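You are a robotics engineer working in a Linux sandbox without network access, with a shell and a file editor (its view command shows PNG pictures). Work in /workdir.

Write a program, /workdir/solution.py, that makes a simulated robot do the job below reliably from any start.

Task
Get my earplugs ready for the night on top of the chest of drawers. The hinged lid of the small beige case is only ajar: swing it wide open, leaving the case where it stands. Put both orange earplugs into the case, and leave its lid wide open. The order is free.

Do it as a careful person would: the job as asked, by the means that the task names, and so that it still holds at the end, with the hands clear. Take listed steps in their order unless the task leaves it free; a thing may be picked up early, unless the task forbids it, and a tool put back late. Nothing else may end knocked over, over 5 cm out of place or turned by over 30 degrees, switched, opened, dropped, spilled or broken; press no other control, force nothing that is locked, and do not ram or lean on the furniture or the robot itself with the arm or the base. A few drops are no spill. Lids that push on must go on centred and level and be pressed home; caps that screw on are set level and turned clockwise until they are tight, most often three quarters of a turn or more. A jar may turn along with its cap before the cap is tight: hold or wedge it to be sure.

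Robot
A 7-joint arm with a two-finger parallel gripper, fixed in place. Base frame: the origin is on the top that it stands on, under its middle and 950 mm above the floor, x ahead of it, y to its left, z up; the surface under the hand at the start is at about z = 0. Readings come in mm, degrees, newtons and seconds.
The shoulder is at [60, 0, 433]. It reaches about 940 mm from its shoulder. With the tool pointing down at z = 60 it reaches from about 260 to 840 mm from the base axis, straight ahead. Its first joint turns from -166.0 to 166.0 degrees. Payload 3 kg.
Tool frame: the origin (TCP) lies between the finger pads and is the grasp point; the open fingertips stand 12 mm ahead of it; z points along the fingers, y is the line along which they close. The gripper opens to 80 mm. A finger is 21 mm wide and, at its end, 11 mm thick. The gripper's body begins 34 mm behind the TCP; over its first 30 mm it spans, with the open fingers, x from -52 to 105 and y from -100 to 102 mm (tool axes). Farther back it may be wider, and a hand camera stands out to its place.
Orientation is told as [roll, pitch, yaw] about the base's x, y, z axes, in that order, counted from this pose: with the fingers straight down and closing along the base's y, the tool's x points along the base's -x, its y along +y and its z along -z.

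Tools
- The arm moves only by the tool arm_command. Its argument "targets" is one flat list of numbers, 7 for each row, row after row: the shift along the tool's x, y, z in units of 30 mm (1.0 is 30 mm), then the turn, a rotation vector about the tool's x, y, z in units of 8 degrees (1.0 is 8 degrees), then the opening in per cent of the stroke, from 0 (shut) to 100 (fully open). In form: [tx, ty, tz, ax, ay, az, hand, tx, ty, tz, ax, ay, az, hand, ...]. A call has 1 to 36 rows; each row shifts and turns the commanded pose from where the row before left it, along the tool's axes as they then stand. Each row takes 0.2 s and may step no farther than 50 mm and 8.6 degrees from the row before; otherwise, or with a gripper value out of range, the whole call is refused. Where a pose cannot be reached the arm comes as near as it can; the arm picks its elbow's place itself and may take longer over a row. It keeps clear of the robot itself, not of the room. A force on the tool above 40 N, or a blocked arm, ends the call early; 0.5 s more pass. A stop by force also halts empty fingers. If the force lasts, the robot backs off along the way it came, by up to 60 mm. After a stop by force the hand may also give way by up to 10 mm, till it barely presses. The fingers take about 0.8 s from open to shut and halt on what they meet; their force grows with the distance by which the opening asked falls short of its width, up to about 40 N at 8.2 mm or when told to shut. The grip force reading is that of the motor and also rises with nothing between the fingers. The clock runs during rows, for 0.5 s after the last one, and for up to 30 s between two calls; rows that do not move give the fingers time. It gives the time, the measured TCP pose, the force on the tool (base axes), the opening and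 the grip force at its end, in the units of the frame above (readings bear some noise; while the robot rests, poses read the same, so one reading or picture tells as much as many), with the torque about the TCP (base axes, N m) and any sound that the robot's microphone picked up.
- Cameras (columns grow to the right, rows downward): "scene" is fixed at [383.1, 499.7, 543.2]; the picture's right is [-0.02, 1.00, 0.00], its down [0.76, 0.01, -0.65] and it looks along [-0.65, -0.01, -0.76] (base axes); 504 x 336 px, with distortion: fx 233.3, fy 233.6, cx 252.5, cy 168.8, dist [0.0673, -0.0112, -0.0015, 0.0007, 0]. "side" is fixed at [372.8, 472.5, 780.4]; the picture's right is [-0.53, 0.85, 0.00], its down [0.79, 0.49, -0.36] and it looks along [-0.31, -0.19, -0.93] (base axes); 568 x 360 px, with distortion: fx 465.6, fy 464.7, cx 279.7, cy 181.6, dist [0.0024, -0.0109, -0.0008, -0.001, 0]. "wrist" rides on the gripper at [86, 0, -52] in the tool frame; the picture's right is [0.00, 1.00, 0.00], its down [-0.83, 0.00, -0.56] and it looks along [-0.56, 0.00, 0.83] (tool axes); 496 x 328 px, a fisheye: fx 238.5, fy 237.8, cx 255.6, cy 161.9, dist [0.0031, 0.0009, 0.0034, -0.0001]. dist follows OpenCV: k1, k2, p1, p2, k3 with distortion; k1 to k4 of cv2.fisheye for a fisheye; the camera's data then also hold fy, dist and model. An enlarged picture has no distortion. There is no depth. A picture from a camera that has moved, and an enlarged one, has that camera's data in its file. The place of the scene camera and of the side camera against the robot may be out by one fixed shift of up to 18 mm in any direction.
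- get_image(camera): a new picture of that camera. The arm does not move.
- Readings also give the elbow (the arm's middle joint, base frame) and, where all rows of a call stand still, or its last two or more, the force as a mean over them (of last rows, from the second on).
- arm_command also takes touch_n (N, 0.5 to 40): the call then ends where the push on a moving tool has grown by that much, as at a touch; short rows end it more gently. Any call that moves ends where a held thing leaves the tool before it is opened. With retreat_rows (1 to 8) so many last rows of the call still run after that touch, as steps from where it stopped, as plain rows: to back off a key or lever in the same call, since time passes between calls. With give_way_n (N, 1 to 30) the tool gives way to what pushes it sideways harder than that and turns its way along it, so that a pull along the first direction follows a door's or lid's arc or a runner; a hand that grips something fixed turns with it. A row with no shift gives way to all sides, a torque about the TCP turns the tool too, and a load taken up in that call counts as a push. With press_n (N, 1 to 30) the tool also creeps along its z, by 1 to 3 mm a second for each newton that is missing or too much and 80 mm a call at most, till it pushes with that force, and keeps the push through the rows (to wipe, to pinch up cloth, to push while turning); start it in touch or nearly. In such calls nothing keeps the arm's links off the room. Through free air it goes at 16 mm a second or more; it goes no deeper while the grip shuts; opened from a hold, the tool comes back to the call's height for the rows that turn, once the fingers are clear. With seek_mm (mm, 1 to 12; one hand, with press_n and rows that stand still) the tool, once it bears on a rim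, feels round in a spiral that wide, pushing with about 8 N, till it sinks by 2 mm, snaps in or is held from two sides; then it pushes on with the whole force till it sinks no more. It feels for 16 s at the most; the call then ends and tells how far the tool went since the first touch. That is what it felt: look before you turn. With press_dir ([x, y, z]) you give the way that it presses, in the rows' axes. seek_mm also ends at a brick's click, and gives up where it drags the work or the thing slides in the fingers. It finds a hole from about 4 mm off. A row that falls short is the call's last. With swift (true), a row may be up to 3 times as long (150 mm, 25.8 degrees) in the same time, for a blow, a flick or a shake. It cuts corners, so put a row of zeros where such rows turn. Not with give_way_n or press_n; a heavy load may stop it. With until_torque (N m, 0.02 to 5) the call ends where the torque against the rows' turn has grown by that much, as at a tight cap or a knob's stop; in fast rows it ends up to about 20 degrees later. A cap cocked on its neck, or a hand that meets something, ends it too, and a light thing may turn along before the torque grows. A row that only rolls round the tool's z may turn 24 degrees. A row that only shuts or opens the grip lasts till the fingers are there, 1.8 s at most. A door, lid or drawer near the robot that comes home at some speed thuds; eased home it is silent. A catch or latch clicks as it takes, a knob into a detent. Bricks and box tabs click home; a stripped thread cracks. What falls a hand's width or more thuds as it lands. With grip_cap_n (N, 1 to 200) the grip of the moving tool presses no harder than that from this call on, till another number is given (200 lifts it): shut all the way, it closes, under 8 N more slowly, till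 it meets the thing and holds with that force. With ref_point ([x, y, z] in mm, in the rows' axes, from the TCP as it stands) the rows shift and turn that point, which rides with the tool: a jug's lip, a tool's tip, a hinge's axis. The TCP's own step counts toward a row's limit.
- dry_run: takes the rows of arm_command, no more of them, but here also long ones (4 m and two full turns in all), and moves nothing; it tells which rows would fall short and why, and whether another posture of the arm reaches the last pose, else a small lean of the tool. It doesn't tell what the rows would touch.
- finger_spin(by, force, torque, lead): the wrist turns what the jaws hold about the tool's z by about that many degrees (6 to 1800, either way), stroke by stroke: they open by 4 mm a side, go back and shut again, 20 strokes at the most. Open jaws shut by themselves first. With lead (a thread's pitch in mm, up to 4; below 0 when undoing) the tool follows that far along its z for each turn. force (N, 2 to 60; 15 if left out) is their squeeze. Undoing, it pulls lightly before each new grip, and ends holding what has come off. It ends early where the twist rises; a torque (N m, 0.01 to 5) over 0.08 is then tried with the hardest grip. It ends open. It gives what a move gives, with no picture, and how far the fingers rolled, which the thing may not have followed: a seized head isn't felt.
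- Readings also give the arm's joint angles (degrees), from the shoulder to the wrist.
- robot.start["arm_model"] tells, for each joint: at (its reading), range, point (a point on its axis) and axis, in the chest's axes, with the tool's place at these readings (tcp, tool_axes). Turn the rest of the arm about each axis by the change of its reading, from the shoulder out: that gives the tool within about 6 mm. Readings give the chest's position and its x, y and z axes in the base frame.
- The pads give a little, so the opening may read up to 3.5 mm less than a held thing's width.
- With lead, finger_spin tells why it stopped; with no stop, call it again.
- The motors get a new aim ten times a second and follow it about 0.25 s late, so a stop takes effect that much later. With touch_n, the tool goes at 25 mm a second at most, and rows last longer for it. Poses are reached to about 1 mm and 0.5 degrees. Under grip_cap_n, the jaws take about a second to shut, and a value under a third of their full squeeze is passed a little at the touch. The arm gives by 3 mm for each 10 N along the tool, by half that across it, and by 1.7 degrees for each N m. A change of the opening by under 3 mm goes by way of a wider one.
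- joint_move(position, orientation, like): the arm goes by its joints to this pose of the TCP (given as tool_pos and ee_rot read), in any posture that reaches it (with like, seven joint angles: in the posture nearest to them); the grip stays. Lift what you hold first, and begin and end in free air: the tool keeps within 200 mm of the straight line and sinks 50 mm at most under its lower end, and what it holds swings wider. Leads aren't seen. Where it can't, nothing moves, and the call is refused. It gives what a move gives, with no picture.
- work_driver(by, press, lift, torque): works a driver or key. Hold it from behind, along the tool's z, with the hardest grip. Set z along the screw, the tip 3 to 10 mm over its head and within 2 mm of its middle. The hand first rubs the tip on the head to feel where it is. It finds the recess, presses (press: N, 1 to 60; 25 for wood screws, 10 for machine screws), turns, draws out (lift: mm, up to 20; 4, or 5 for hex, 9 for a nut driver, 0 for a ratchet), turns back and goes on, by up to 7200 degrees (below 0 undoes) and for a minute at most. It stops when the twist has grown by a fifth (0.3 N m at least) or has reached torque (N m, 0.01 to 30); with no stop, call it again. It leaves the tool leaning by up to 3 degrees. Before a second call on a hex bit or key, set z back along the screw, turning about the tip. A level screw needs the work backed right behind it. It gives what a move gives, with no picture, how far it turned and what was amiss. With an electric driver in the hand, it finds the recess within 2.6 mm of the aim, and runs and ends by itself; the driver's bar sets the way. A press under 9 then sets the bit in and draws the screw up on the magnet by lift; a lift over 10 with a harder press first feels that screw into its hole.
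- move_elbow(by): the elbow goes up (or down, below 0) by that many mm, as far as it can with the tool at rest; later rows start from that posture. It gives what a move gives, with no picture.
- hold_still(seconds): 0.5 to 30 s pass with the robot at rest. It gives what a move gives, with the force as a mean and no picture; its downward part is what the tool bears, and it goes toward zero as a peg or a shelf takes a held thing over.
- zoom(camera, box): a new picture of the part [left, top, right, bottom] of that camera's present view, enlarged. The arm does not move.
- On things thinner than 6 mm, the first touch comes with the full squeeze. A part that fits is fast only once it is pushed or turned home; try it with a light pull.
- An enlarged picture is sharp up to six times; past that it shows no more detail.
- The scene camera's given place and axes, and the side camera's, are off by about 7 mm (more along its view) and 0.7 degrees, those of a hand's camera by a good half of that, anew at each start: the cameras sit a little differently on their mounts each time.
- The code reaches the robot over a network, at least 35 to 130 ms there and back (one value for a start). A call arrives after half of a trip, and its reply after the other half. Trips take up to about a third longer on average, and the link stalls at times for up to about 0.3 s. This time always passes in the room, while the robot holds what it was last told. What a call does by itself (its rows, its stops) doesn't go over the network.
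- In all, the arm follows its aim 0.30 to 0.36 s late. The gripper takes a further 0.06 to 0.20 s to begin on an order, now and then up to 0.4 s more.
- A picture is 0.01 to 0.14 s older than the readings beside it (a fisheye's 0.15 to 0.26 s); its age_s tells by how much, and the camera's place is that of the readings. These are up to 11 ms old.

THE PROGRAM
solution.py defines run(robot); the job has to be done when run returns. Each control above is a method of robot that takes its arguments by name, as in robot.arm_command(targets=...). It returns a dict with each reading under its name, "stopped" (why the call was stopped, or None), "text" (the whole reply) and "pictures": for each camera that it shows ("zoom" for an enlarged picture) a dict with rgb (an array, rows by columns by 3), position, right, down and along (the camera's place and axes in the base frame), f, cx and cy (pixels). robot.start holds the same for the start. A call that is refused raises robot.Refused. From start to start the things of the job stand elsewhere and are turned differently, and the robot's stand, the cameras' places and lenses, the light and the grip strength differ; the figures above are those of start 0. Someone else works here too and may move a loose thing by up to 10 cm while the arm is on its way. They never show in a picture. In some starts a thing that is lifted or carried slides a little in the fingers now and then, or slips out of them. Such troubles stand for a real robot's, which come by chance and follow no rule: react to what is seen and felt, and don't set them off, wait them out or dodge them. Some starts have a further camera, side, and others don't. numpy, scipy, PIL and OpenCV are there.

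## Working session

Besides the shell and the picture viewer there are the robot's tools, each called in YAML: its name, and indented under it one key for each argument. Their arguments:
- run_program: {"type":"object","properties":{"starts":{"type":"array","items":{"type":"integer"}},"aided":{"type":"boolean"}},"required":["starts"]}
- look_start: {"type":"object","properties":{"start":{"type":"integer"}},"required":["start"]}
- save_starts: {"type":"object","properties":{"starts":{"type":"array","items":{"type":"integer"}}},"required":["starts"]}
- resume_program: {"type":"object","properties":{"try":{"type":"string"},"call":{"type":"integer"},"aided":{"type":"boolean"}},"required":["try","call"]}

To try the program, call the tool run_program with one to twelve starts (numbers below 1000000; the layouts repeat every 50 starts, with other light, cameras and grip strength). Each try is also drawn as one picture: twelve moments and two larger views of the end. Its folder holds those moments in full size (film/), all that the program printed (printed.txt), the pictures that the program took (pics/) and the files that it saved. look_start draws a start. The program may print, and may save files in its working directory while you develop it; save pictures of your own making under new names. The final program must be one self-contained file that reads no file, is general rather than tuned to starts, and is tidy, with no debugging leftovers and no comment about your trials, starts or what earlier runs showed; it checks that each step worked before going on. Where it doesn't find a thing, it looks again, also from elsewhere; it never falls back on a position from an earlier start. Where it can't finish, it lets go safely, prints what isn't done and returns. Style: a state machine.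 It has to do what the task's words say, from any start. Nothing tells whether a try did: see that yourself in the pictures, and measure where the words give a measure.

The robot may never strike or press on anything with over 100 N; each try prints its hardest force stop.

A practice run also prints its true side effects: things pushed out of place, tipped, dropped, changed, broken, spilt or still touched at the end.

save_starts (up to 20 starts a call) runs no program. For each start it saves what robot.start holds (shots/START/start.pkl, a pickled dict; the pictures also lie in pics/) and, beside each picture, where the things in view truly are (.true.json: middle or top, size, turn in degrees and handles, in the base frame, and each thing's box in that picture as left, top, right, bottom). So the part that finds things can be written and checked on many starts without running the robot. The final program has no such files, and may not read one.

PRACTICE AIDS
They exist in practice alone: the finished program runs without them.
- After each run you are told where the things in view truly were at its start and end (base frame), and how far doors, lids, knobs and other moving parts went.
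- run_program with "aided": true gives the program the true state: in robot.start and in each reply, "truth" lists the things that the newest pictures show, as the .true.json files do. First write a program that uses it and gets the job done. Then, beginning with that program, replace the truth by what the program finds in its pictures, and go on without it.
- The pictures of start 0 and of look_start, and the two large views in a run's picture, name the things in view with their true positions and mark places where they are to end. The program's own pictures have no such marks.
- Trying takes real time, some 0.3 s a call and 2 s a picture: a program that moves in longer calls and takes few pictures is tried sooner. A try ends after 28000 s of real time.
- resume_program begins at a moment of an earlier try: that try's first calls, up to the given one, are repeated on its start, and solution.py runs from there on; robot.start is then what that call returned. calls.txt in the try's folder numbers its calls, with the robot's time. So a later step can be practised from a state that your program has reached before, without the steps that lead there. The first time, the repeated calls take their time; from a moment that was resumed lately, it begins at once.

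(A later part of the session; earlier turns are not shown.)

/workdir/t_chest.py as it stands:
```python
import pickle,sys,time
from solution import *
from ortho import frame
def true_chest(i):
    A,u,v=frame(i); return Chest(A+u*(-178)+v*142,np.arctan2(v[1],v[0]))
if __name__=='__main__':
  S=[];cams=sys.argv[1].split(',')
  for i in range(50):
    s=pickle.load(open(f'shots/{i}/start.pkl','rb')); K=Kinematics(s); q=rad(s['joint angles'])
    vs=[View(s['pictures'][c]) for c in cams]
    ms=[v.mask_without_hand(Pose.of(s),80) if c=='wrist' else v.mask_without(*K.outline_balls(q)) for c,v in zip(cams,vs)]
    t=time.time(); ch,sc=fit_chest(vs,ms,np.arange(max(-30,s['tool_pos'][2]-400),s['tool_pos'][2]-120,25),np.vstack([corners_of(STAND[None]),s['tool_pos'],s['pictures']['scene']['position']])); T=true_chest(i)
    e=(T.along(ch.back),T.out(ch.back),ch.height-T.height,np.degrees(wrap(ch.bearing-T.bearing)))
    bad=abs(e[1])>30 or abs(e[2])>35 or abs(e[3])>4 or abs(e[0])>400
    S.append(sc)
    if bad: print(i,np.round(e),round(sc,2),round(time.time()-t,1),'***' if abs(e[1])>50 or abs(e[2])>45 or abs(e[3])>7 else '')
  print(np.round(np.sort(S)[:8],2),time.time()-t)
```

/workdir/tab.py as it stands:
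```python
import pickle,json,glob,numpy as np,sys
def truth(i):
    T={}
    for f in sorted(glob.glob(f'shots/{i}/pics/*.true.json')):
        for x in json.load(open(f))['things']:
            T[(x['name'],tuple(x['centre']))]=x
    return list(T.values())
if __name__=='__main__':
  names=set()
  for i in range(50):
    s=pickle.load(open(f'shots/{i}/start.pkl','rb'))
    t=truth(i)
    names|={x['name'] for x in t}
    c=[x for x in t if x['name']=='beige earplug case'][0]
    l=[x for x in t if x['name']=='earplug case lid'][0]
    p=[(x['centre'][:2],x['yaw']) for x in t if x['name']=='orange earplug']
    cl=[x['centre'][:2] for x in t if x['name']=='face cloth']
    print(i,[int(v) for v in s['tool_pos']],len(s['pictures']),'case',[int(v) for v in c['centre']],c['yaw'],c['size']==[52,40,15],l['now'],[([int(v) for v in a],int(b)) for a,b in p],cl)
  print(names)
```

```bash
cd /workdir; cat src/46_carry.py src/50_arm.py src/60_sight.py
```

```text
# ---------------------------------------------------------------- moving a plug

def plug_hidden(case, plug, poses):
    """Whether the case hides a part of the plug from the camera, at each pose."""
    line = plug.place + np.outer([-0.5, 0, 0.5], plug.axis) * PLUG_LENGTH
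    return case.hides(line, (poses.p + poses.R @ CAMERA_PLACE)[..., None, :]).any(-1)


def grasps(plug, opening, yaw, lean, off):
    """Poses with the fingertips on the top around the plug, and how wide a part of each pad is level with its axis.

    The hand is turned by `yaw` from the plug's axis, leans along its pads and is shifted by `off` along them.
    """
    yaw, half, level = yaw + np.arctan2(plug.axis[1], plug.axis[0]), FINGER_BOXES[0, 1, 0], PLUG_RADIUS - 0.8
    R, side, slope = tool_axes(yaw, lean, yaw), np.where(lean < 0, -1, 1), np.tan(np.abs(lean)) + 1e-6
    before, behind = np.minimum(level / slope, 2 * half), level * slope       # from the pad's low corner
    corner = TIP * R[:, :, 2] - (side * half)[:, None] * R[:, :, 0]
    places = plug.place + (side * (before - behind) / 2 + off)[:, None] * heading(yaw) - corner
    places[:, 2] = plug.place[2] - PLUG_RADIUS + lowest_tip(R, opening)
    return Pose(places, R), before + behind


def drop_costs(planner, now, plug, case, inside):
    """What the drop costs after a grasp by the sides (leaning back, upright, forward) and by the ends, over the least."""
    poses, _ = grasps(plug, 26, rad([0, 0, 0, 90]), rad([-28, 0, 28, 0]), 0)
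    costs = np.zeros(4)
    for k in (1, 0, 2, 3):
        plan = plan_drop(planner, now, case, gripped(plug, poses[k]), PLUG_LENGTH if k == 3 else 2 * PLUG_RADIUS, inside)
        costs[k] = plan.cost if plan else 150
        if costs[1] < 45:
            return np.zeros(4)
    return costs - costs.min()


def plan_pick(planner, now, plug, case, things, later):
    """A descent that brings the open fingertips down to either side of the plug, or to its two ends; or None.

    `later` are the costs of the drop that follows.
    """
    plans, things = [], np.vstack([things, case.dots()])
    for opening, by_ends, skews, extra in ((26, 0, (-30, -15, 0, 15, 30), 0), (16, 0, (0,), 15), (36, 1, (-12, 0, 12), 15)):
        flip, skew, lean, off = grid([0, np.pi], rad(skews), rad(np.arange(-42, 43, 14)), np.arange(-9, 10, 3)).T
        low, width = grasps(plug, opening, by_ends * np.pi / 2 + flip + skew, lean, off)
        paths = shifted_paths(low.R, [low.p + up * UP for up in (HOVER, 30, 12, 0)])
        overlap = width / 2 + (0.5 if by_ends else 6) - np.abs(off)
        costs = (extra + 35 * np.abs(skew) + 30 * np.abs(lean) + 80 * np.abs(skew * lean) + 1.5 * np.abs(off)
                 + 30 * ramp(overlap, 8, 2) + 15 * plug_hidden(case, plug, paths[:, 0])
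                 + (later[3] if by_ends else np.interp(lean, rad([-28, 0, 28]), later[:3])))
        costs[overlap < 2] = np.inf
        plans.append(planner.choose(paths, costs, now, opening, [(finger_boxes(opening), things)], need=4, floor=-1))
        if plans[-1] and plans[-1].cost < 20:
            break
    return cheapest(plans)


def plan_drop(planner, now, case, held, width, inside):
    """A descent that brings the held plug (in the tool's frame) just over a free part of the tray, or None."""
    opening = width + 9
    angles = grid(np.arange(-42, 43, 14), np.arange(-36, 37, 12), np.arange(0, 360, 15))
    R = case.axes @ Rotation.from_euler("yxz", angles[norm(angles[:, :2]) < 45], degrees=True).as_matrix() @ DOWN_POSE
    kind, x, y, lift = grid(np.arange(len(R)), [-6, 0, 6], [-6, -3, 0, 3, 6], [0, 5, 10]).T
    R, spots = R[kind.astype(int)], np.column_stack([x, y, 0 * x])

    # Where the plug will lie in the tray. An end that meets the rim may stay on it, while a side rolls off it.
    axes = R @ held.axis @ case.axes
    flat = heading(np.arctan2(axes[:, 1], axes[:, 0]))
    line = spots[:, None] + np.linspace(-0.5, 0.5, 5)[:, None] * flat[:, None] * PLUG_LENGTH
    sideways = np.cross(flat, UP)[:, None] * PLUG_RADIUS / 2
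    spare = -box_distance(np.hstack([line + sideways, line - sideways])[..., :2], 0, CAVITY, 4).max(1)
    costs = 70 * ramp(spare, 8, 0) ** 2
    if len(inside):
        costs += 45 * ramp(cKDTree(case.to_tray(inside)[:, :2]).query(line[..., :2])[0], 6, 0).mean(1)
    else:       # to one side, leaving the other plug a place
        costs += 14 * ramp(np.abs(np.cross(spots, flat)[:, 2]), 6, 0) + 5 * ramp(y, 0, -6)

    # The plug bounces: it should fall a short way, level, and without rolling off a sloping pad.
    offset, tilt = R @ held.place, np.abs(axes[:, 2])
    height = 2.5 + lift + np.maximum(lowest_tip(R, opening) + offset[:, 2], PLUG_RADIUS + tilt * PLUG_LENGTH / 2)
    costs += 1.1 * (height - 6) + 55 * tilt + 12 * np.abs(R[:, 2, 1]) + 10 * (1 + R[:, 2, 2])
    low = case.place + spots @ case.axes.T + (TRAY[2] + height)[:, None] * UP - offset
    paths = shifted_paths(R, [low + up * UP for up in (HOVER - lift[:, None], 30, 14, 0)])[spare > 2]
    return planner.choose(paths, costs[spare > 2], now, opening, [(finger_boxes(opening), case.lid_dots())], need=4)


def plan_shove(planner, now, dots, ground, bearings, costs, length, things):
    """A level push with the shut fingertips, just above the height `ground`, on the plug that the dots lie on; or None.

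    It goes along one of the bearings, each with its cost, to `length` past the middle of the dots.
    """
    leans = np.vstack([[0, 0], grid(rad([15, 30, 45]), rad([-90, 0, 90]))])       # leaning back, they would ride up
    way, kind, roll, aside = grid(np.arange(len(bearings)), np.arange(len(leans)), rad([0, 90, 180, 270]), np.linspace(-9, 9, 5)).T
    bearing, costs, (lean, toward) = bearings[way.astype(int)], costs[way.astype(int)], leans[kind.astype(int)].T
    R, ahead, left = tool_axes(bearing + roll, lean, bearing + toward), heading(bearing), heading(bearing + np.pi / 2)

    tips = np.vstack([surface_dots(box, 3) for box in finger_boxes(0)[::len(FINGER_BOXES)]])
    x, y, z = np.moveaxis(tips @ tool_axes(roll, lean, toward).transpose(0, 2, 1), -1, 0)
    z = z - z.min(1, keepdims=True)
    front = np.where(z < 2 * PLUG_RADIUS, x, -np.inf).max(1)
    first, last = np.where(z < 3, y, np.inf).min(1), np.where(z < 3, y, -np.inf).max(1)
    cover = (last - first) / 2 - np.abs(aside)

    middle = dots.mean(0)
    level = middle + (aside - (first + last) / 2)[:, None] * left - front[:, None] * ahead
    level[:, 2] = ground + 2.2 + lowest_tip(R, 0)
    start, end = level + (((dots - middle) @ ahead.T).min(0) - 5)[:, None] * ahead, level + length * ahead
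    paths = shifted_paths(R, [start + HOVER * UP, start + 20 * UP, start, (start + end) / 2, end, end + 20 * UP, end + HOVER * UP])
    costs = np.where(cover > 0, costs + 25 * lean + 20 * ramp(cover, 8, 0), np.inf)
    return planner.choose(paths, costs, now, 0, [(finger_boxes(0), things)], need=4, floor=0)


def plan_clearing(planner, now, plug, case, things):
    """A push that brings a plug out into the open, away from the case, the wall and other things; or None."""
    bearings, length = rad(np.arange(0, 360, 15)), 40
    track = plug.place + np.linspace(0, length + 10, 6)[:, None, None] * heading(bearings)
    gaps, out = case.distance(track), planner.chest.out(track[-1])
    others = norm(track[-1, :, None] - things).min(-1, initial=np.inf)
    costs = 50 * ramp(gaps[-1], 45, 5) + 40 * ramp(out, 120, 30) + 40 * ramp(others, 40, 10)
    costs[(gaps.min(0) < np.minimum(gaps[0] - 1.5, 14)) | (out > CHEST_DEPTH - 60) | (norm(track[-1, :, :2]) > REACH)] = np.inf
    return plan_shove(planner, now, plug.dots(), planner.chest.height, bearings, costs, length, np.vstack([things, case.dots()]))


def plan_tipping(planner, now, dots, case, things):
    """A push on a plug that sticks up over the rim, toward the roomier half of the tray; or None."""
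    middle, turns = dots.mean(0), rad(np.arange(-60, 61, 15))
    inward = case.place - np.copysign(6, case.to_tray(middle)[0]) * case.axes[:, 0] - middle
    return plan_shove(planner, now, dots, case.place[2] + TRAY[2], np.arctan2(inward[1], inward[0]) + turns,
                      40 * np.abs(turns), 11, np.vstack([things, case.lid_dots()]))


# ---------------------------------------------------------------- driving the arm

class Arm:
    """Sends poses to the robot and keeps track of the commanded pose."""

    def __init__(self, robot):
        self.robot = robot
        self.reading = robot.start
        self.aim = Pose.of(robot.start)
        self.opening = STROKE

    @property
    def pose(self):
        return Pose.of(self.reading)

    @property
    def joints(self):
        return rad(self.reading["joint angles"])

    def note(self, reading, aim):
        """Keep the reading. True if the arm got to its aim."""
        self.reading = reading
        shift, angle = aim.gap_to(self.pose)
        arrived = not reading["stopped"] and shift < 5 and angle < rad(3)
        self.aim = aim if arrived else self.pose
        return arrived

    def go(self, way, step=25.0, angle=rad(6), settle=2, **options):
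        """Go along straight lines through the poses. True if the last one was reached."""
        poses = subdivide(self.aim, way, step, angle)
        poses += [poses[-1]] * settle
        while poses:
            chunk, poses = poses[:36], poses[36:]
            targets = []
            for a, b in zip([self.aim] + chunk, chunk):
                targets += [*((b.p - a.p) @ a.R / 30), *(Rotation.from_matrix(a.R.T @ b.R).as_rotvec() / rad(8)),
                            100 * self.opening / STROKE]
            reading = self.robot.arm_command(targets=[float(v) for v in targets], **options)
            if poses and not reading["stopped"]:
                self.reading, self.aim = reading, chunk[-1]
            elif not self.note(reading, chunk[-1]):
                return False
        return True

    def grip(self, opening, wait=2, **options):
        """Set the fingers. Gives the opening that they reach."""
        self.opening = opening
        self.go([self.aim], settle=wait, **options)
        return self.reading["opening"]

    def swing(self, pose, posture):
        """Move by the joints to this pose, in this posture. True if it was reached."""
        angles = Rotation.from_matrix(pose.R @ DOWN_POSE).as_euler("xyz", degrees=True)
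        try:
            reading = self.robot.joint_move(position=pose.p.tolist(), orientation=angles.tolist(),
                                            like=np.degrees(posture).tolist())
        except self.robot.Refused:
            return False
        return self.note(reading, pose)

    def rest(self, seconds=0.5):
        self.reading = self.robot.hold_still(seconds=seconds)


# ---------------------------------------------------------------- looking

class Sight:
    """Takes pictures with the wrist camera. Each comes as a view and the mask of what is not the hand."""

    def __init__(self, robot, arm):
        self.robot, self.arm = robot, arm
        self.mount = np.zeros(6)

    def start_views(self, kinematics):
        views = {camera: View(picture) for camera, picture in self.robot.start["pictures"].items()}
        masks = [view.mask_without_hand(self.arm.pose, STROKE) if camera == "wrist"
                 else view.mask_without(*kinematics.outline_balls(self.arm.joints)) for camera, view in views.items()]
        return list(views.values()), masks

    def shot(self, picture):
        view = View(picture, self.mount)
        return view, view.mask_without_hand(self.arm.pose, self.arm.reading["opening"])

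    def wide(self):
        self.arm.rest()
        return self.shot(self.robot.get_image(camera="wrist")["pictures"]["wrist"])

    def close(self, target, radius):
        """An enlarged picture of what lies within `radius` of the target."""
        self.arm.rest()
        camera, first, now = View(self.robot.start["pictures"]["wrist"], self.mount), Pose.of(self.robot.start), self.arm.pose
        target = first.p + first.R @ now.R.T @ (target - now.p)       # as it would lie before the first picture
        half = int(np.clip(camera.focal[0] * radius / norm(target - camera.position), 42, camera.size[1] / 2 - 1))
        middle = np.clip(camera.project(target), half, camera.size - half).astype(int)
        box = [*(middle - half).tolist(), *(middle + half).tolist()]
        return self.shot(self.robot.zoom(camera="wrist", box=box)["pictures"]["zoom"])


def find_case(views, masks, chest):
    """The case in several wide views, or None."""
    best, least = None, 0.1
    for spot in case_spots(views, masks, chest):
        seen = [(view, mask) for view, mask in zip(views, masks) if view.sees(spot) and view.sample(mask, spot[None, None]) > 0.9]
        seen = sorted(seen, key=lambda shot: norm(shot[0].position - spot))[:3]
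        if seen and least < 0.4:
            case, support = fit_case(*zip(*seen), case_guesses([spot], rad([25, 65, 110])), chest.height, (3, 1.5, 0.8))
            if support > least:
                best, least = case, support
    return best


def fit_near(shots, case, lids):
    """The best fit to close views near this case, with the lid near one of these angles. Gives it and its support."""
    steps = np.arange(-10, 11, 5)
    guesses = grid(steps, steps, rad(np.arange(-30, 31, 15)), lids) + [*case.place[:2], case.yaw, 0]
    return fit_case(*zip(*shots), guesses, case.place[2], (3, 2, 1.2, 0.7, 0.4, 0.2))


def refit_case(shots, case, lids):
    """The case in close views, near where it was thought to be, or None."""
    found, support = fit_near(shots, case, lids)
    return found if support > 0.1 else None


def confirm_case(shot, case):
    """The case if a view, which may show it poorly, bears out that it has not moved; else None."""
    found, support = fit_near([shot], case, [case.lid])
    if support < -0.15 or found.shift_from(case) > 6.5:
        return None
    return found if support > 0.1 else case
```

```bash
cd /workdir; cat src/70_job.py; cat dev.py; cat build.sh devbuild.sh lg.sh
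```

```text
# ---------------------------------------------------------------- the job

class Job:
    """The state machine. Each state is a method that checks what it did and returns the next state."""

    STATIONS = ((400, 0, 10), (360, -50, 20), (330, 60, 34), (330, 130, 15))      # distance, bearing, slant
    ALLOWED = {"survey": 4, "search": 8, "inspect": 60, "open_lid": 16, "choose_plug": 40, "pick": 24, "clear_plug": 10,
               "drop": 24, "tip_in": 5, "withdraw": 2}
    WIDE_OPEN, STILL_OPEN = rad(105), rad(95)
    AWKWARD = 75                    # the cost of a pick above which the plug is first pushed into the open

    def __init__(self, robot):
        self.arm = Arm(robot)
        self.sight = Sight(robot, self.arm)
        self.planner = Planner(Kinematics(robot.start))
        self.visits = dict.fromkeys(self.ALLOWED, 0)
        self.tours = 0
        self.shots = []             # wide views of the top that have not been searched yet
        self.case = None
        self.case_shot = None
        self.lid_open = False
        self.inside = NO_DOTS       # points on the plugs in the tray
        self.count = 0              # of those plugs
        self.proud = NO_DOTS        # points on one that sticks up over the rim
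        self.spots = []             # where loose plugs were seen
        self.clutter = NO_DOTS
        self.plug = None            # the loose plug to take next
        self.held = None            # the plug in the hand, in the tool's frame

    def run(self):
        state = self.find_chest
        try:
            while state:
                name = state.__name__
                if name in self.visits:
                    self.visits[name] += 1
                    if self.visits[name] > self.ALLOWED[name]:
                        raise Trouble(f"the step '{name}' keeps failing")
                state = state()
            print("Done: both earplugs lie in the case and its lid is wide open.")
        except (Trouble, self.arm.robot.Refused) as trouble:
            self.give_up(trouble)

    # ------------------------------------------------------------ helpers

    @property
    def chest(self):
        return self.planner.chest

    def free_side(self):
        """+1 or -1: the way along the wall from the robot to the free part of the top."""
        return -np.sign(self.chest.along(self.planner.kin.points[0]))

    def middle(self, out=235):
        """The middle of the part of the top that the arm reaches."""
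        return self.chest.point(self.chest.along(self.planner.kin.points[0]) + 440 * self.free_side(), out)

    def things(self, but=None):
        """Points on the clutter and on the loose plugs, except for a plug at `but`."""
        spots = [spot for spot in self.spots if but is None or norm(spot - but) > 12]
        return np.vstack([self.clutter, *(spot + grid([-8, 0, 8], [-8, 0, 8], [3]) for spot in spots)])

    def travel(self, plan):
        """Bring the hand to the start of the plan. True if it is there and can go on along the plan."""
        if plan is None:
            return False
        arm, planner = self.arm, self.planner
        for goal in planner.route(arm.joints, plan.posture, arm.opening, self.case) or []:
            start = arm.joints
            pieces = int(np.ceil(np.abs(goal - start).max() / rad(70) + 1e-6))
            postures = np.linspace(start, goal, pieces + 1)[1:]
            if not all(arm.swing(planner.kin.tool_poses(q[None])[0], q) for q in postures):
                break
        else:
            if arm.aim.gap_to(plan.path[0])[0] < 3 and planner.can_follow(arm.joints, plan.path):
                return True
        planner.barred.append(plan.posture)
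        return False

    def visit(self, target, distance, bearing, slant, fault=target_hidden):
        """Point the camera at the target. True if that could be done."""
        arm = self.arm
        plans = (plan_view(self.planner, arm.joints, arm.opening, target, distance, bearing, slant, self.case, fault)
                 for _ in range(3))
        return any(map(self.travel, plans))

    def tour(self):
        """Wide views of the top from several sides; each tour looks from other places than the ones before."""
        side, twist, target = self.free_side(), 37 * self.tours, self.middle((235, 235, 320, 150)[self.tours % 4])
        self.tours += 1
        return [self.sight.wide() for distance, bearing, slant in self.STATIONS
                if self.visit(target, distance, self.chest.bearing + side * rad(bearing + twist - 90), rad(slant))]

    def back_out(self, plan):
        """After a stop on a plan, go back the way the hand came to the plan's start."""
        passed = norm(plan.path.p - self.arm.pose.p).argmin()
        self.arm.go([plan.path[k] for k in range(max(passed - 1, 0), -1, -1)], step=10)

    def plan_for_plug(self):
        given = self.planner, self.arm.joints, self.plug, self.case
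        return plan_pick(*given, self.things(but=self.plug.place), drop_costs(*given, self.inside))

    def shove(self, plan):
        """Carry out a push with the shut fingertips, if there is a plan for one."""
        arm = self.arm
        if not self.travel(plan):
            return
        arm.grip(0, wait=4, grip_cap_n=10)
        if arm.go(plan.way(0, -2), step=5, touch_n=4):
            arm.go(plan.way(-2), step=10)
        else:
            self.back_out(plan)
        arm.grip(26)

    def look_at_hand(self, also=None):
        """Take a close view of the fingertips and of the point `also`, and note what the fingers hold."""
        tips = self.arm.pose.backed(PLUG_RADIUS - TIP).p
        shot = self.sight.close(tips, 30) if also is None else self.sight.close(0.65 * tips + 0.35 * also, 62)
        self.held = plug_in_hand(shot[0], self.arm.pose, self.held) if self.held and self.arm.reading["opening"] > 1.5 else None
        return shot

    # ------------------------------------------------------------ states

    def find_chest(self):
        """Place the top and the wall roughly from the first pictures, so that the arm may move."""
        views, masks = self.sight.start_views(self.planner.kin)
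        hand = self.arm.pose.p
        indoors = np.vstack([corners_of(STAND[None]), hand, views[0].position])
        self.planner.chest, _ = fit_chest(views, masks, np.arange(max(-30, hand[2] - 400), hand[2] - 120, 25), indoors)
        if self.chest is None:
            raise Trouble("the chest of drawers is not in sight")
        self.planner.doubt = 60
        return self.survey

    def survey(self):
        """Measure the top's height, the wall's place and the camera's mount from several views."""
        self.shots += self.tour()
        pictures, masks = [view.picture for view, _ in self.shots[-6:]], [mask for _, mask in self.shots[-6:]]
        if len(pictures) < 3:
            return self.survey
        mount, height, agreeing = calibrate(pictures, masks, self.middle(), np.zeros(6))
        views = [View(picture, mount) for picture in pictures]
        chest, contrast = refine_chest(views, masks, Chest(np.array([*self.middle(0)[:2], height]), self.chest.bearing))
        if agreeing < 300 or contrast < 0.2:
            return self.survey
        self.planner.chest, self.planner.doubt = replace(chest, back=chest.point(chest.along(self.chest.back), 0)), 0
        self.sight.mount, self.shots = mount, list(zip(views, masks))
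        return self.search

    def search(self):
        """Find the case, the loose plugs and the clutter in wide views, each time from other sides."""
        shots, self.shots = self.shots or self.tour(), []
        if len(shots) < 2:
            return self.search
        views, masks = zip(*shots)
        case = find_case(views, masks, self.chest)
        if case is None:
            return self.search
        self.case = case
        self.spots = [spot for spot in plug_spots(views, masks, self.chest) if case.distance(spot) > 0]
        clutter = clutter_dots(views, masks, self.chest)
        self.clutter = clutter[case.distance(clutter) > 25]
        return self.inspect

    def inspect(self):
        """Look closely at the case, its lid and what is in it, and decide what is left to do."""
        case, side = self.case, (-1) ** self.visits["inspect"]
        slant = rad(28 if case.lid < rad(70) else 12)
        if not self.visit(case.place + 15 * UP, 190, case.yaw + rad(90 + 35 * side), slant, case_unclear):
            return self.inspect
        self.case_shot = self.sight.close(case.place + 20 * UP, 68)
        found = refit_case([self.case_shot], case, rad(np.arange(10, 116, 15)))
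        if found is None:
            return self.search
        self.case = found
        self.inside, amount = in_tray(*self.case_shot, found)
        self.count, self.proud = int(np.digitize(amount, [0.3, 1.3])), on_rim(*self.case_shot, found)
        if len(self.proud):
            self.count = min(self.count, 1)
        elif amount < self.count - 0.33:
            self.proud = on_end(*self.case_shot, found, self.inside)
        self.lid_open = found.lid > (self.STILL_OPEN if self.lid_open else self.WIDE_OPEN)
        if self.held:
            return self.drop if self.lid_open else self.put_down
        if not self.lid_open:
            return self.open_lid
        return self.tip_in if len(self.proud) and self.visits["tip_in"] < self.ALLOWED["tip_in"] else self.choose_plug

    def open_lid(self):
        """Swing the lid by one stroke: pinch it lightly and turn with it, or push it from below."""
        arm, case = self.arm, self.case
        plan = plan_lid(self.planner, arm.joints, case, self.things())
        if not self.travel(plan):
            return self.inspect
        arm.grip(plan.opening)
        shot = self.sight.close(case.place + 15 * UP, 55)
        if not confirm_case(shot, case):
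            return self.inspect
        self.case = refit_case([self.case_shot, shot], case, [case.lid]) or case
        twist = turn(UP, self.case.yaw - case.yaw)
        plan.path = Pose(self.case.place + (plan.path.p - case.place) @ twist.T, twist @ plan.path.R)
        ready = arm.go(plan.way(0, 3), step=5, touch_n=4)
        if ready and plan.pinch:
            ready = abs(arm.grip(0, wait=6, grip_cap_n=3) - plan.pinch) < 3
        swung = ready and arm.go(plan.way(3, -2), step=6, angle=rad(4))
        if plan.pinch:
            arm.grip(plan.opening, wait=3)
        if swung:
            self.case, self.planner.barred = replace(self.case, lid=plan.lid), []
            arm.go(plan.way(-2), step=10)
        else:
            self.back_out(plan)
        return self.inspect

    def choose_plug(self):
        """Look closely at the next orange spot, to see whether it is a plug and how it lies."""
        if not self.spots:
            return self.withdraw if self.count == 2 else self.search
        spot = self.spots.pop(0)
        offset = spot - self.planner.kin.points[0]
        if not self.visit(spot, 190, np.arctan2(offset[1], offset[0]) + np.pi, rad(12)):
            return self.choose_plug
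        shot = self.sight.close(spot, 55)
        loose = [plug for plug in plugs_around(*shot, spot, 50) if plug.length > 7 and self.case.distance(plug.place) > 0]
        if not loose:
            return self.choose_plug
        self.plug = loose[0]
        return self.pick

    def pick(self):
        """Lower the fingertips to the top on either side of the plug, pinch it gently and lift it."""
        arm, plug = self.arm, self.plug
        plan = self.plan_for_plug() if plug.length > 19 else None
        if plan is None or plan.cost > self.AWKWARD + 15 * self.visits["clear_plug"]:
            return self.clear_plug
        if not self.travel(plan):
            self.spots.append(plug.place)
            return self.choose_plug
        arm.grip(plan.opening)
        hidden = plug_hidden(self.case, plug, arm.pose)
        found = [plug] if hidden else plugs_around(*self.sight.close(plug.place, 45), plug.place, 40)
        if not found or norm(found[0].place - plug.place) > 5 or abs(found[0].axis @ plug.axis) < 0.98:
            self.spots[:0] = [near.place for near in found[:1]]
            return self.choose_plug
        plan.path = plan.path.moved(found[0].place - plug.place)
        low = plan.path[-1]
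        if not arm.go([plan.path[0], low.moved(4 * UP)], step=5, touch_n=4):
            self.back_out(plan)
            self.spots.insert(0, plug.place)
            return self.choose_plug
        arm.go([low.moved(-4 * UP)], step=0.7, touch_n=2.5)
        arm.go([Pose(np.array([*low.p[:2], arm.pose.p[2] + 0.8]), low.R)])
        arm.grip(0, wait=6, grip_cap_n=10)
        self.held = gripped(found[0], arm.pose)
        arm.go([plan.path[0]], step=10)
        return self.check_hold

    def clear_plug(self):
        """Push a plug that is cramped, half hidden or on its end to where it can be picked."""
        plan = plan_clearing(self.planner, self.arm.joints, self.plug, self.case, self.things(but=self.plug.place))
        self.shove(plan)
        shift = plan.path.p[-1] - plan.path.p[0] if plan else np.zeros(3)
        self.spots.insert(0, self.plug.place + 0.7 * shift)
        return self.inspect

    def check_hold(self):
        """See how the plug lies between the fingers. If it is not there, look for it under the hand."""
        self.look_at_hand()
        if self.held:
            return self.drop
        self.arm.grip(26)
        self.spots.insert(0, np.array([*self.arm.pose.p[:2], self.plug.place[2]]))
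        return self.inspect

    def drop(self):
        """Carry the plug to just over the tray and let it go."""
        arm, case, held = self.arm, self.case, self.held
        plan = plan_drop(self.planner, arm.joints, case, held, arm.reading["opening"], self.inside)
        if not self.travel(plan):
            return self.check_hold
        shot = self.look_at_hand(also=case.place)
        if not self.held:
            return self.check_hold
        found = confirm_case(shot, case)
        if not found:
            return self.inspect
        slide = plan.path.R[0] @ (self.held.place - held.place)
        if norm(slide) > 4:
            return self.drop
        plan.path = plan.path.moved((found.place - case.place - slide) * [1, 1, 0])
        if not arm.go([plan.path[0], plan.path[-1]], step=5, touch_n=3):
            self.back_out(plan)
            self.planner.barred.append(plan.posture)
            return self.inspect
        arm.grip(plan.opening, wait=4)
        self.held, self.planner.barred = None, []
        arm.go([plan.path[0]], step=10)
        return self.inspect

    def tip_in(self):
        """Brush over the rim, so that a plug that lies on it or stands on its end falls flat into the tray."""
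        self.shove(plan_tipping(self.planner, self.arm.joints, self.proud, self.case, self.things()))
        return self.inspect

    def put_down(self):
        """Lay the held plug back where it was picked or, failing that, on what is under the hand."""
        arm = self.arm
        self.travel(self.plan_for_plug())
        above = arm.aim
        depth = above.p[2] - self.chest.height - lowest_tip(above.R, 26) - 2
        arm.go([above.moved(-depth * UP)], step=5, touch_n=3)
        arm.grip(arm.reading["opening"] + 9, wait=4)
        self.held = None
        self.spots.insert(0, np.array([*arm.pose.p[:2], self.plug.place[2]]))
        arm.go([above], step=10)
        return self.inspect

    def withdraw(self):
        """Take the hand well away from the case."""
        away = self.visit(self.middle(), 400, self.chest.bearing - self.free_side() * np.pi / 2, rad(10))
        return None if away or self.case.distance(self.arm.pose.p) > 60 else self.withdraw

    def give_up(self, trouble):
        """Put down what the hand holds and say what is not done."""
        left = [] if self.lid_open else ["the lid is not wide open"]
        if self.count < 2:
            left.append(f"only {self.count} of the 2 earplugs were seen in the case")
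        if self.held:
            self.put_down()
        print(f"Stopped because {trouble}. Not done: {'; '.join(left) or 'taking the hand away'}.")


def run(robot):
    Job(robot).run()


# ================= dev logging
import pickle, time as _t, traceback
np.set_printoptions(precision=1, suppress=True, linewidth=200)
_L = []; _S = []; _TR = {}
def _log(*a):
    _L.append(' '.join(str(x) for x in a))
def _wrapf(name, fmt):
    f = globals()[name]
    def g(*a, **k):
        t = _t.process_time(); r = f(*a, **k)
        _log('   ', name, fmt(r, a), '(%.1fs)' % (_t.process_time() - t)); return r
    globals()[name] = g
def _true_case():
    c, l = _TR.get('beige earplug case'), _TR.get('earplug case lid')
    if c and l: return Case(np.array([*c[0]['centre'][:2], c[0]['foot_top_z'][0]]), rad(c[0]['yaw']), rad(l[0]['now']))
def _cs(c):
    if c is None: return None
    T = _true_case()
    s = f'{c.place} yaw {np.degrees(c.yaw):.1f} lid {np.degrees(c.lid):.1f}'
    return s + (f' ERR {T.to_tray(c.place)} {np.degrees(wrap(c.yaw-T.yaw)):.1f} {np.degrees(c.lid-T.lid):.1f}' if T else '')
def _ps(p): return p and f'[{p.place} yaw {np.degrees(np.arctan2(p.axis[1],p.axis[0])):.0f} len {p.length:.1f}]'
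def _pl(p, a=None):
    if p is None: return None
    return f'cost {p.cost:.0f} op {p.opening:.0f} lean {np.degrees(np.arccos(np.clip(-p.path.R[0][2,2],-1,1))):.0f} at {p.path.p[-1]} q {np.degrees(p.posture).round()}'
_wrapf('fit_case', lambda r, a: f'{len(a[0])}v {_cs(r[0])} sup {r[1]:.2f}')
_wrapf('calibrate', lambda r, a: f'{r[0][:3]} {np.degrees(r[0][3:])} z {r[1]:.1f} n {r[2]}')
_wrapf('refine_chest', lambda r, a: f'{r[0].back} {np.degrees(r[0].bearing):.1f} con {r[1]:.2f}')
_wrapf('fit_chest', lambda r, a: f'{r[0].back} {np.degrees(r[0].bearing):.1f} score {r[1]:.2f}')
_wrapf('plug_spots', lambda r, a: np.array(r).round().tolist())
_wrapf('plugs_around', lambda r, a: ' '.join(_ps(p) for p in r) + ' T ' + str([(t['centre'], t['yaw']) for t in _TR.get('orange earplug', [])]))
def _held_true(pose): return [((np.array(t['centre']) - pose.p) @ pose.R).round(1).tolist() for t in _TR.get('orange earplug', []) if norm(np.array(t['centre']) - pose.p) < 30]
_wrapf('plug_in_hand', lambda r, a: f'{_ps(r)} T {_held_true(a[1])}')
_AREA = []; _JOB = []
_wrapf('in_tray', lambda r, a: (_AREA.append(round(float(r[1]),2)) or '') + f'amount {r[1]:.2f} T ' + str([(a[2].to_tray(np.array(t['centre'])).round().tolist(), t['tilt']) for t in _TR.get('orange earplug', [])]))
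for _n in ('plan_pick', 'plan_view', 'plan_clearing', 'plan_tipping'): _wrapf(_n, _pl)
_wrapf('plan_lid', lambda r, a: f'{_pl(r)} ' + (f'pinch {r.pinch} to {np.degrees(r.lid):.0f}' if r else ''))
_wrapf('drop_costs', lambda r, a: r)
_wrapf('plan_drop', lambda r, a: f'{_pl(r)} spot {r and a[2].to_tray(r.path.p[-1] + r.path.R[-1] @ a[3].place)} axis {r and r.path.R[-1] @ a[3].axis @ a[2].axes}')
class _Robot:
    def __init__(s, r): s.r = r; s.start = r.start; s.Refused = r.Refused; s.n = 0; s.truth(r.start)
    def truth(s, o):
        if o.get('pictures') and o.get('truth'):
            new = {}
            for t in o['truth']:
                if t not in new.get(t['name'], []): new.setdefault(t['name'], []).append(t)
            _TR.update(new)
    def __getattr__(s, name):
        def f(**k):
            s.n += 1
            try: o = getattr(s.r, name)(**k)
            except s.Refused as e:
                _log('    REFUSED', s.n, name, str(e)[:200]); raise
            s.truth(o)
            if o.get('stopped'): _log('    STOP', s.n, name, o['stopped'], o.get('tool_pos'), o.get('force'))
            if name in ('zoom', 'get_image'): _log('    pic', s.n); _S.append([s.n, None])
            if 'sound' in o and o['sound']: _log('    SOUND', o['sound'])
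            return o
        return f
def _wrapm(cls, name, fmt):
    f = getattr(cls, name)
    def g(self, *a, **k):
        r = f(self, *a, **k); fmt(self, r, a); return r
    g.__name__ = name; setattr(cls, name, g)
def _shot(self, r, a): _S[-1][1:] = [r[0].picture, {k: v for k, v in self.arm.reading.items() if k != 'pictures'}, self.mount.copy(), dict(_TR)]
_wrapm(Sight, 'shot', _shot)
_wrapm(Job, 'travel', lambda s, r, a: r or _log('    TRAVEL FAILED', np.degrees(s.arm.joints).round()))
_wrapm(Arm, 'grip', lambda s, r, a: _log('    grip', a[0], '->', r, s.reading['finger_force'], s.pose.p, s.reading['force']))
_SEQ = []
for _n in [n for n in ('find_chest survey search inspect open_lid choose_plug pick check_hold drop withdraw put_down clear_plug tip_in').split() if hasattr(Job, n)]:
    def _mk(f, n):
        def g(self):
            _log(n, 'call', self.arm.robot.n, 't', self.arm.reading['time_s']); _SEQ.append(n); return f(self)
        g.__name__ = n; return g
    setattr(Job, _n, _mk(getattr(Job, _n), _n))
def run(robot):
    job = Job(_Robot(robot))
    _JOB.append(job)
    try: job.run()
    except Exception: print(traceback.format_exc()[-900:])
    print(' '.join({'find_chest': 'F', 'survey': 'V', 'search': 'S', 'inspect': 'i', 'open_lid': 'L', 'choose_plug': 'c', 'pick': 'P', 'check_hold': 'h', 'drop': 'D', 'withdraw': 'W'}.get(n, n) for n in _SEQ))
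    print('areas', [a for a in _AREA if a], 'stops', sum('STOP' in l and 'as was asked' not in l for l in _L), 'travelfail', sum('TRAVEL' in l for l in _L))
    open('log.txt', 'w').write('\n'.join(_L) + '\n')
    pickle.dump({'shots': _S, 'chest': job.chest and (job.chest.back, job.chest.bearing)}, open('shots.pkl', 'wb'))
cat /workdir/src/[0-9]*.py > /workdir/solution.py
sh /workdir/build.sh; cat /workdir/dev.py >> /workdir/solution.py
grep -v -e '    pic' -e 'plan_view cost' -e 'as was asked' -e fit_chest -e refine_chest "$1/log.txt" | sed -e 's/  */ /g' -e 's/ T \[(.*//' | cut -c1-${2:-170}
```

```bash
cd /workdir; cat runs/031_start5022/calls.txt | tail -30; ls -la runs/031_start5022 runs/031_start5022/pics | head -50; free -m; ulimit -a | head -20; grep -n -B6 -A6 'STOP' runs/031_start9028/log.txt | grep -v 'as was asked' | cut -c1-260 | head -80
```

```text
37 93.5 s hold_still
38 93.6 s zoom
39 99.6 s arm_command
40 102.8 s arm_command
41 107.1 s arm_command
42 108.9 s arm_command
43 111.3 s arm_command
44 113.3 s joint_move
45 114.3 s hold_still
46 114.4 s zoom
47 117.8 s joint_move
48 119.9 s joint_move
49 122.1 s joint_move
50 123.2 s hold_still
51 123.2 s zoom
52 130.6 s joint_move
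53 132.7 s joint_move
54 134.8 s joint_move
55 136.9 s joint_move
56 139.0 s joint_move
57 143.7 s arm_command
58 144.8 s hold_still
59 144.8 s zoom
60 148.5 s arm_command
61 150.7 s arm_command
62 152.1 s arm_command
63 155.2 s arm_command
64 157.6 s arm_command
65 158.7 s hold_still
66 158.8 s zoom
runs/031_start5022:
total 1288
drwxr-xr-x   4 agent agent    4096 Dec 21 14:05 .
drwxr-xr-x 102 agent agent    4096 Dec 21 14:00 ..
-rw-r--r--   1 agent agent    1370 Jan  1  1970 calls.txt
drwxr-xr-x   2 agent agent    4096 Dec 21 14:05 film
-rw-r--r--   1 agent agent 1199379 Jan  1  1970 film.png
drwxr-xr-x   2 agent agent    4096 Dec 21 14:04 pics
-rw-r--r--   1 agent agent       0 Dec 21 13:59 printed.txt
-rw-r--r--   1 agent agent   96185 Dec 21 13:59 solution.py

runs/031_start5022/pics:
total 3472
drwxr-xr-x 2 agent agent   4096 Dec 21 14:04 .
drwxr-xr-x 4 agent agent   4096 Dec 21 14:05 ..
-rw-r--r-- 1 agent agent    275 Jan  1  1970 000_scene.json
-rw-r--r-- 1 agent agent 207337 Jan  1  1970 000_scene.png
-rw-r--r-- 1 agent agent    276 Jan  1  1970 000_side.json
-rw-r--r-- 1 agent agent 242719 Jan  1  1970 000_side.png
-rw-r--r-- 1 agent agent    270 Jan  1  1970 000_wrist.json
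-rw-r--r-- 1 agent agent 206366 Jan  1  1970 000_wrist.png
-rw-r--r-- 1 agent agent    272 Jan  1  1970 006_wrist.json
-rw-r--r-- 1 agent agent 187210 Jan  1  1970 006_wrist.png
-rw-r--r-- 1 agent agent    270 Jan  1  1970 010_wrist.json
-rw-r--r-- 1 agent agent 200880 Jan  1  1970 010_wrist.png
-rw-r--r-- 1 agent agent    276 Jan  1  1970 015_wrist.json
-rw-r--r-- 1 agent agent 202288 Jan  1  1970 015_wrist.png
-rw-r--r-- 1 agent agent    276 Jan  1  1970 018_wrist.json
-rw-r--r-- 1 agent agent 200309 Jan  1  1970 018_wrist.png
-rw-r--r-- 1 agent agent    194 Jan  1  1970 025_zoom.json
-rw-r--r-- 1 agent agent 251269 Jan  1  1970 025_zoom.png
-rw-r--r-- 1 agent agent    196 Jan  1  1970 030_zoom.json
-rw-r--r-- 1 agent agent 249817 Jan  1  1970 030_zoom.png
-rw-r--r-- 1 agent agent    194 Jan  1  1970 044_zoom.json
-rw-r--r-- 1 agent agent 269183 Jan  1  1970 044_zoom.png
-rw-r--r-- 1 agent agent    195 Jan  1  1970 049_zoom.json
-rw-r--r-- 1 agent agent 252423 Jan  1  1970 049_zoom.png
-rw-r--r-- 1 agent agent    194 Jan  1  1970 060_zoom.json
-rw-r--r-- 1 agent agent 259241 Jan  1  1970 060_zoom.png
-rw-r--r-- 1 agent agent    197 Jan  1  1970 066_zoom.json
-rw-r--r-- 1 agent agent 239447 Jan  1  1970 066_zoom.png
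-rw-r--r-- 1 agent agent    193 Jan  1  1970 076_zoom.json
-rw-r--r-- 1 agent agent 239510 Jan  1  1970 076_zoom.png
-rw-r--r-- 1 agent agent    195 Jan  1  1970 085_zoom.json
-rw-r--r-- 1 agent agent 249366 Jan  1  1970 085_zoom.png
               total        used        free      shared  buff/cache   available
Mem:            3987         254        3838          13          36        3733
Swap:              0           0           0
real-time non-blocking time  (microseconds, -R) unlimited
core file size              (blocks, -c) 0
data seg size               (kbytes, -d) unlimited
scheduling priority                 (-e) 0
file size                   (blocks, -f) unlimited
pending signals                     (-i) 15865
max locked memory           (kbytes, -l) 8192
max memory size             (kbytes, -m) unlimited
open files                          (-n) 20000
pipe size                (512 bytes, -p) 8
POSIX message queues         (bytes, -q) 819200
real-time priority                  (-r) 0
stack size                  (kbytes, -s) 8192
cpu time                   (seconds, -t) unlimited
max user processes                  (-u) 15865
virtual memory              (kbytes, -v) unlimited
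file locks                          (-x) unlimited
53-    plan_drop cost 17 op 17 lean 12 at [ 316.  -404.9  183.2] q [-57.  12.  -1. 133.  -2.  48. -96.] spot [-0.  -6.  25.8] axis [1. 0. 0.] (2.5s)
54-    drop_costs [0. 0. 0. 0.] (2.5s)
55-    plan_pick cost 13 op 26 lean 14 at [ 227.3 -368.5  163.8] q [-65.   1.   5. 161.  36.   6. -50.] (0.3s)
56-    grip 26 -> 26.0 0.0 [ 227.4 -368.7  221.8] [-0.5, 0.2, -0.3]
57-    pic 63
58-    plugs_around [[ 228.3 -368.1  153.6] yaw -45 len 26.1] T [] (0.0s)
60-    grip 0 -> 7.3 22.7 [ 228.3 -368.7  165.2] [0.1, 0.5, 0.8]
61-check_hold call 68 t 164.1
62-    pic 70
63-    plug_in_hand [[ 0.8  0.  11.8] yaw 180 len 26.1] T [] (0.0s)
64-drop call 70 t 165.2
65-    plan_drop cost 15 op 16 lean 18 at [ 314.8 -406.8  185.3] q [ -61.   13.    0.  130.   15.   52. -110.] spot [-0.  -6.  24.3] axis [ 1.  0. -0.] (2.6s)
--
80-    plan_drop cost 31 op 17 lean 12 at [ 308.3 -403.4  183.2] q [-58.   9.   1. 137. -14.  42.  50.] spot [-6.   0.  25.8] axis [-0.7 -0.7  0. ] (3.7s)
81-    drop_costs [0. 0. 0. 0.] (3.8s)
82-    plan_pick cost 12 op 26 lean 0 at [ 254.4 -254.6  161.6] q [-53. -11.  -0. 171.  -0.  20.  -7.] (0.3s)
83-    grip 26 -> 26.3 0.1 [ 254.2 -255.   219.3] [-0.1, -0.4, -0.9]
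84-    pic 95
85-    plugs_around [[ 256.6 -254.9  153.6] yaw -45 len 25.5] T [] (0.0s)
86:    STOP 97 arm_command stopped in row 9: the force on the tool passed its limit at 40 N (the readings are from after the stop); the commanded pose is now the measured one [256.3, -254.7, 161.9] [-0.8, 0.9, 1.3]
87-    grip 0 -> 7.1 22.2 [ 256.3 -254.6  162.9] [-0.4, 0.6, 0.7]
88-check_hold call 100 t 228.8
89-    pic 102
90-    plug_in_hand [[-2.6  0.   9.3] yaw 180 len 25.5] T [] (0.0s)
91-drop call 102 t 229.9
92-    plan_drop cost 24 op 16 lean 12 at [ 308.3 -406.   183.1] q [ -59.   10.    2.  136.  -15.   42. -130.] spot [-6.   0.  24.4] axis [ 0.7  0.7 -0. ] (3.1s)
```

```bash
cd /workdir; head -60 runs/031_start1017/log.txt | cut -c1-200; cat t_plan.py; cat t_dbg.py; cat t_carry.py
```

```text
find_chest call 0 t 0.0
    fit_chest [-25.5 466.7  20. ] 135.0 score 2.17 (5.8s)
survey call 0 t 0.0
    plan_view cost 5 op 80 lean 19 at [233.6 393.5 329.2] q [ 62.  -2.   2. 135.   7.  66.  15.] (0.2s)
    pic 3
    plan_view cost 6 op 80 lean 19 at [232.6 423.6 290.6] q [ 56.   1.   7. 139.  23.  49.  51.] (0.3s)
    pic 6
    plan_view cost 4 op 80 lean 1 at [287.8 322.2 239.8] q [ 54.  -4.   0. 158.   2.  26. -52.] (0.2s)
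    pic 10
    plan_view cost 3 op 80 lean 19 at [282.3 419.3 261.6] q [ 60.   3.   4. 144. -37.  31. -79.] (0.2s)
    pic 13
    calibrate [0. 0. 0.] [0. 0. 0.] z 20.0 n 0 (0.2s)
    refine_chest [113.5 568.9  20. ] 135.0 con 0.25 (3.5s)
survey call 13 t 20.7
    plan_view cost 6 op 80 lean 19 at [255.9 382.4 329.2] q [ 67.  -2.  -2. 135.  -6.  66. -14.] (0.3s)
    pic 16
    plan_view cost 5 op 80 lean 19 at [236.9 405.9 290.6] q [ 59.   3.   4. 135.  11.  59.  24.] (0.2s)
    pic 19
    plan_view cost 4 op 80 lean 1 at [342.  358.1 239.8] q [ 51.   5.   1. 146.   2.  29. -92.] (0.3s)
    pic 23
    plan_view cost 3 op 80 lean 19 at [279.2 432.3 261.6] q [  57.    3.    4.  148.  -39.   15. -115.] (0.3s)
    pic 26
    calibrate [0. 0. 0.] [0. 0. 0.] z 20.0 n 0 (0.4s)
    refine_chest [114.2 568.2  20. ] 135.0 con 0.26 (6.0s)
survey call 26 t 40.6
    plan_view cost 6 op 80 lean 19 at [340.4 326.8 329.2] q [ 52.  -7.   3. 142. -20.  55. -51.] (0.2s)
    pic 29
    plan_view cost 5 op 80 lean 9 at [294.4 290.7 281.5] q [ 53. -11.  -1. 154.  -4.  45. -14.] (0.2s)
    pic 32
    plan_view cost 4 op 80 lean 1 at [423.8 359.2 239.8] q [  44.   12.    0.  135.    1.   34. -135.] (0.3s)
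    pic 36
    plan_view cost 5 op 80 lean 19 at [333.8 378.  261.6] q [  54.    1.   -0.  156.   -0.    5. -180.] (0.3s)
    pic 39
    calibrate [ 4.1 -0.  -1.3] [ 0.3 -0.2 -0.2] z -0.8 n 1174 (8.8s)
    refine_chest [105.1 577.4  -0.8] 135.2 con 0.36 (5.5s)
search call 39 t 63.3
    fit_case 3v [366.6 415.8  -0.8] yaw 134.4 lid 29.6 sup 0.54 (1.6s)
    plug_spots [[309.0, 452.0, 3.0], [195.0, 481.0, 3.0]] (0.8s)
inspect call 39 t 63.3
    plan_view cost 10 op 80 lean 1 at [386.7 425.  119.4] q [  52.   32.    0.  127.    1.   22. -153.] (0.2s)
    pic 42
    fit_case 1v [366.6 414.8  -0.8] yaw 134.0 lid 29.9 sup 0.64 (0.9s)
    in_tray amount 0.00 T [] (0.0s)
open_lid call 42 t 83.9
    plan_lid cost 19 op 68 lean 28 at [348.  396.8  95.8] q [  52.   48.    0.  100.    4.   60. -175.] pinch 53.6 to 72 (1.9s)
    grip 67.6 -> 67.9 0.0 [388.4 435.4  77. ] [0.5, -0.9, 0.4]
    pic 48
    fit_case 1v [367.2 415.2  -0.8] yaw 133.0 lid 30.5 sup 0.60 (0.8s)
    fit_case 2v [366.7 414.9  -0.8] yaw 134.3 lid 30.0 sup 0.56 (1.4s)
    grip 0 -> 53.9 2.8 [371.8 422.   39. ] [-0.2, -0.1, 0.7]
    grip 67.6 -> 67.8 0.0 [356.2 404.7  52.4] [0.3, 0.0, 0.8]
inspect call 53 t 110.5
    plan_view cost 5 op 68 lean 19 at [363.8 400.  120.6] q [  30.   32.   15.  142.  -22.   -9. -196.] (0.2s)
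    pic 56
    fit_case 1v [365.1 414.3  -0.8] yaw 133.4 lid 66.9 sup 0.36 (1.1s)
    in_tray amount 0.00 T [] (0.0s)
open_lid call 56 t 113.5
    plan_lid cost 3 op 68 lean 35 at [329.8 380.8  92.5] q [  51.   49.    1.   97.    4.   69. -174.] pinch 53.6 to 114 (4.1s)
    grip 67.6 -> 67.8 0.1 [377.6 426.2  86.7] [0.3, -0.7, -0.7]
    pic 63
import pickle,sys,time
from solution import *
from t_chest import true_chest
from tab import truth
np.set_printoptions(precision=0,suppress=True,linewidth=190)
def world(i):
    s=pickle.load(open(f'shots/{i}/start.pkl','rb')); pl=Planner(Kinematics(s)); ch=true_chest(i); pl.chest=Chest(ch.point(0,1.5),ch.bearing); tr=truth(i)
    c=[t for t in tr if t['name']=='beige earplug case'][0]; case=Case(np.array([*c['centre'][:2],ch.height]),rad(c['yaw']),rad(29.6))
    plugs=[Plug(np.array(t['centre']),heading(rad(t['yaw']+90)),24) for t in tr if t['name']=='orange earplug']
    clutter=ch.point(308,402)+grid(np.arange(-18,19,6),np.arange(-18,19,6),[14,28])
    o=ch.point(150,220,200); now=pl.postures(stack([Pose(o,tool_axes(np.arctan2(o[1],o[0])))]),np.zeros(7))[0,4]
    return pl,case,plugs,clutter,now
def describe(plan,case):
    R=case.axes.T@plan.path.R[0]; z=R[:,2]; lean=np.arccos(-z[2]); t=np.arctan2(-z[1],-z[0]); R0=tool_axes(t,lean,t); roll=np.arctan2(R0[:,1]@R[:,0],R0[:,0]@R[:,0])
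    return f'cost {plan.cost:.0f} op {plan.opening:.0f} lean {np.degrees(lean):.0f} from {np.degrees(wrap(t+np.pi/2)):.0f} roll {np.degrees(roll):.0f} q {np.degrees(plan.posture)}'
if __name__=='__main__':
    for i in map(int,sys.argv[1:]):
        pl,case,plugs,clutter,now=world(i); t=time.time()
        things=np.vstack([clutter]+[p.place+4*UP+np.outer([-12,0,12],heading(p.yaw)) for p in plugs])
        plan=plan_lid(pl,now,case,things)
        print(i,'out %.0f r %.0f'%(pl.chest.out(case.place),norm(case.place[:2])),plan and describe(plan,case),plan and case.to_tray(plan.path.p[-3]),round(time.time()-t,1),flush=True)
import pickle,glob,re,sys
from solution import *
import solution
np.set_printoptions(precision=0,suppress=True,linewidth=190)
def load(d,n=4):
    D=pickle.load(open(d+'/shots.pkl','rb')); S=[s for s in D['shots'] if 'model' in s[1]][:n]; mount=D['shots'][-1][3]
    views=[View(s[1],mount) for s in S]; masks=[v.mask_without_hand(Pose.of(s[2]),s[2]['opening']) for v,s in zip(views,S)]
    return views,masks,Chest(*D['chest']),S
if __name__=='__main__':
  for d in sorted(glob.glob('runs/030_start*')):
    views,masks,ch,S=load(d); T=np.array(S[0][4]['beige earplug case'][0]['centre'])
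    sp=case_spots(views,masks,ch); c=find_case(views,masks,ch)
    print(d[9:],[round(norm((s-T)[:2])) for s in sp],c and round(norm((c.place-T)[:2])),[int(v.sees(T)) for v in views])
from t_plan import *
for i in map(int,sys.argv[1:]):
    pl,case,plugs,clutter,now=world(i); case.lid=LID_STOP; t=time.time(); s=f'{i} case out {pl.chest.out(case.place):.0f} |'
    inside=NO_DOTS
    for k,p in enumerate(plugs):
        p.place[2]=pl.chest.height+4
        plan=plan_pick(pl,now,p,case,np.vstack([clutter,plugs[1-k].dots()]),drop_costs(pl,now,p,case,inside))
        if plan:
            R=plan.path.R[0]; s+=f' out {pl.chest.out(p.place):.0f} d {norm(p.place-case.place):.0f} c {plan.cost:.0f} op {plan.opening} lean {np.degrees(np.arccos(-R[2,2])):.0f} skew {np.degrees(np.arcsin(min(1,abs(R[:,1]@p.axis)))):.0f};'
        else: s+=' NONE;'
        held=gripped(p,plan.path[-1]); plan=plan_drop(pl,plan.posture if plan else now,case,held,7 if abs(held.axis[1])<.5 else 23.5,inside)
        if plan:
            P=plan.path[-1]; c=P.p+P.R@held.place; a=case.axes.T@P.R@held.axis
            s+=f' drop c {plan.cost:.0f} at {case.to_tray(c)} yaw {np.degrees(np.arctan2(a[1],a[0])):.0f} tilt {np.degrees(np.arcsin(a[2])):.0f} lean {np.degrees(np.arccos(-P.R[2,2])):.0f} |'
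            inside=c+grid(np.linspace(-12,12,60),np.linspace(-3,3,14),[0])@turn(UP,case.yaw+np.arctan2(a[1],a[0])).T
        else: s+=' NODROP |'
    print(s,round(time.time()-t,1),flush=True)
```

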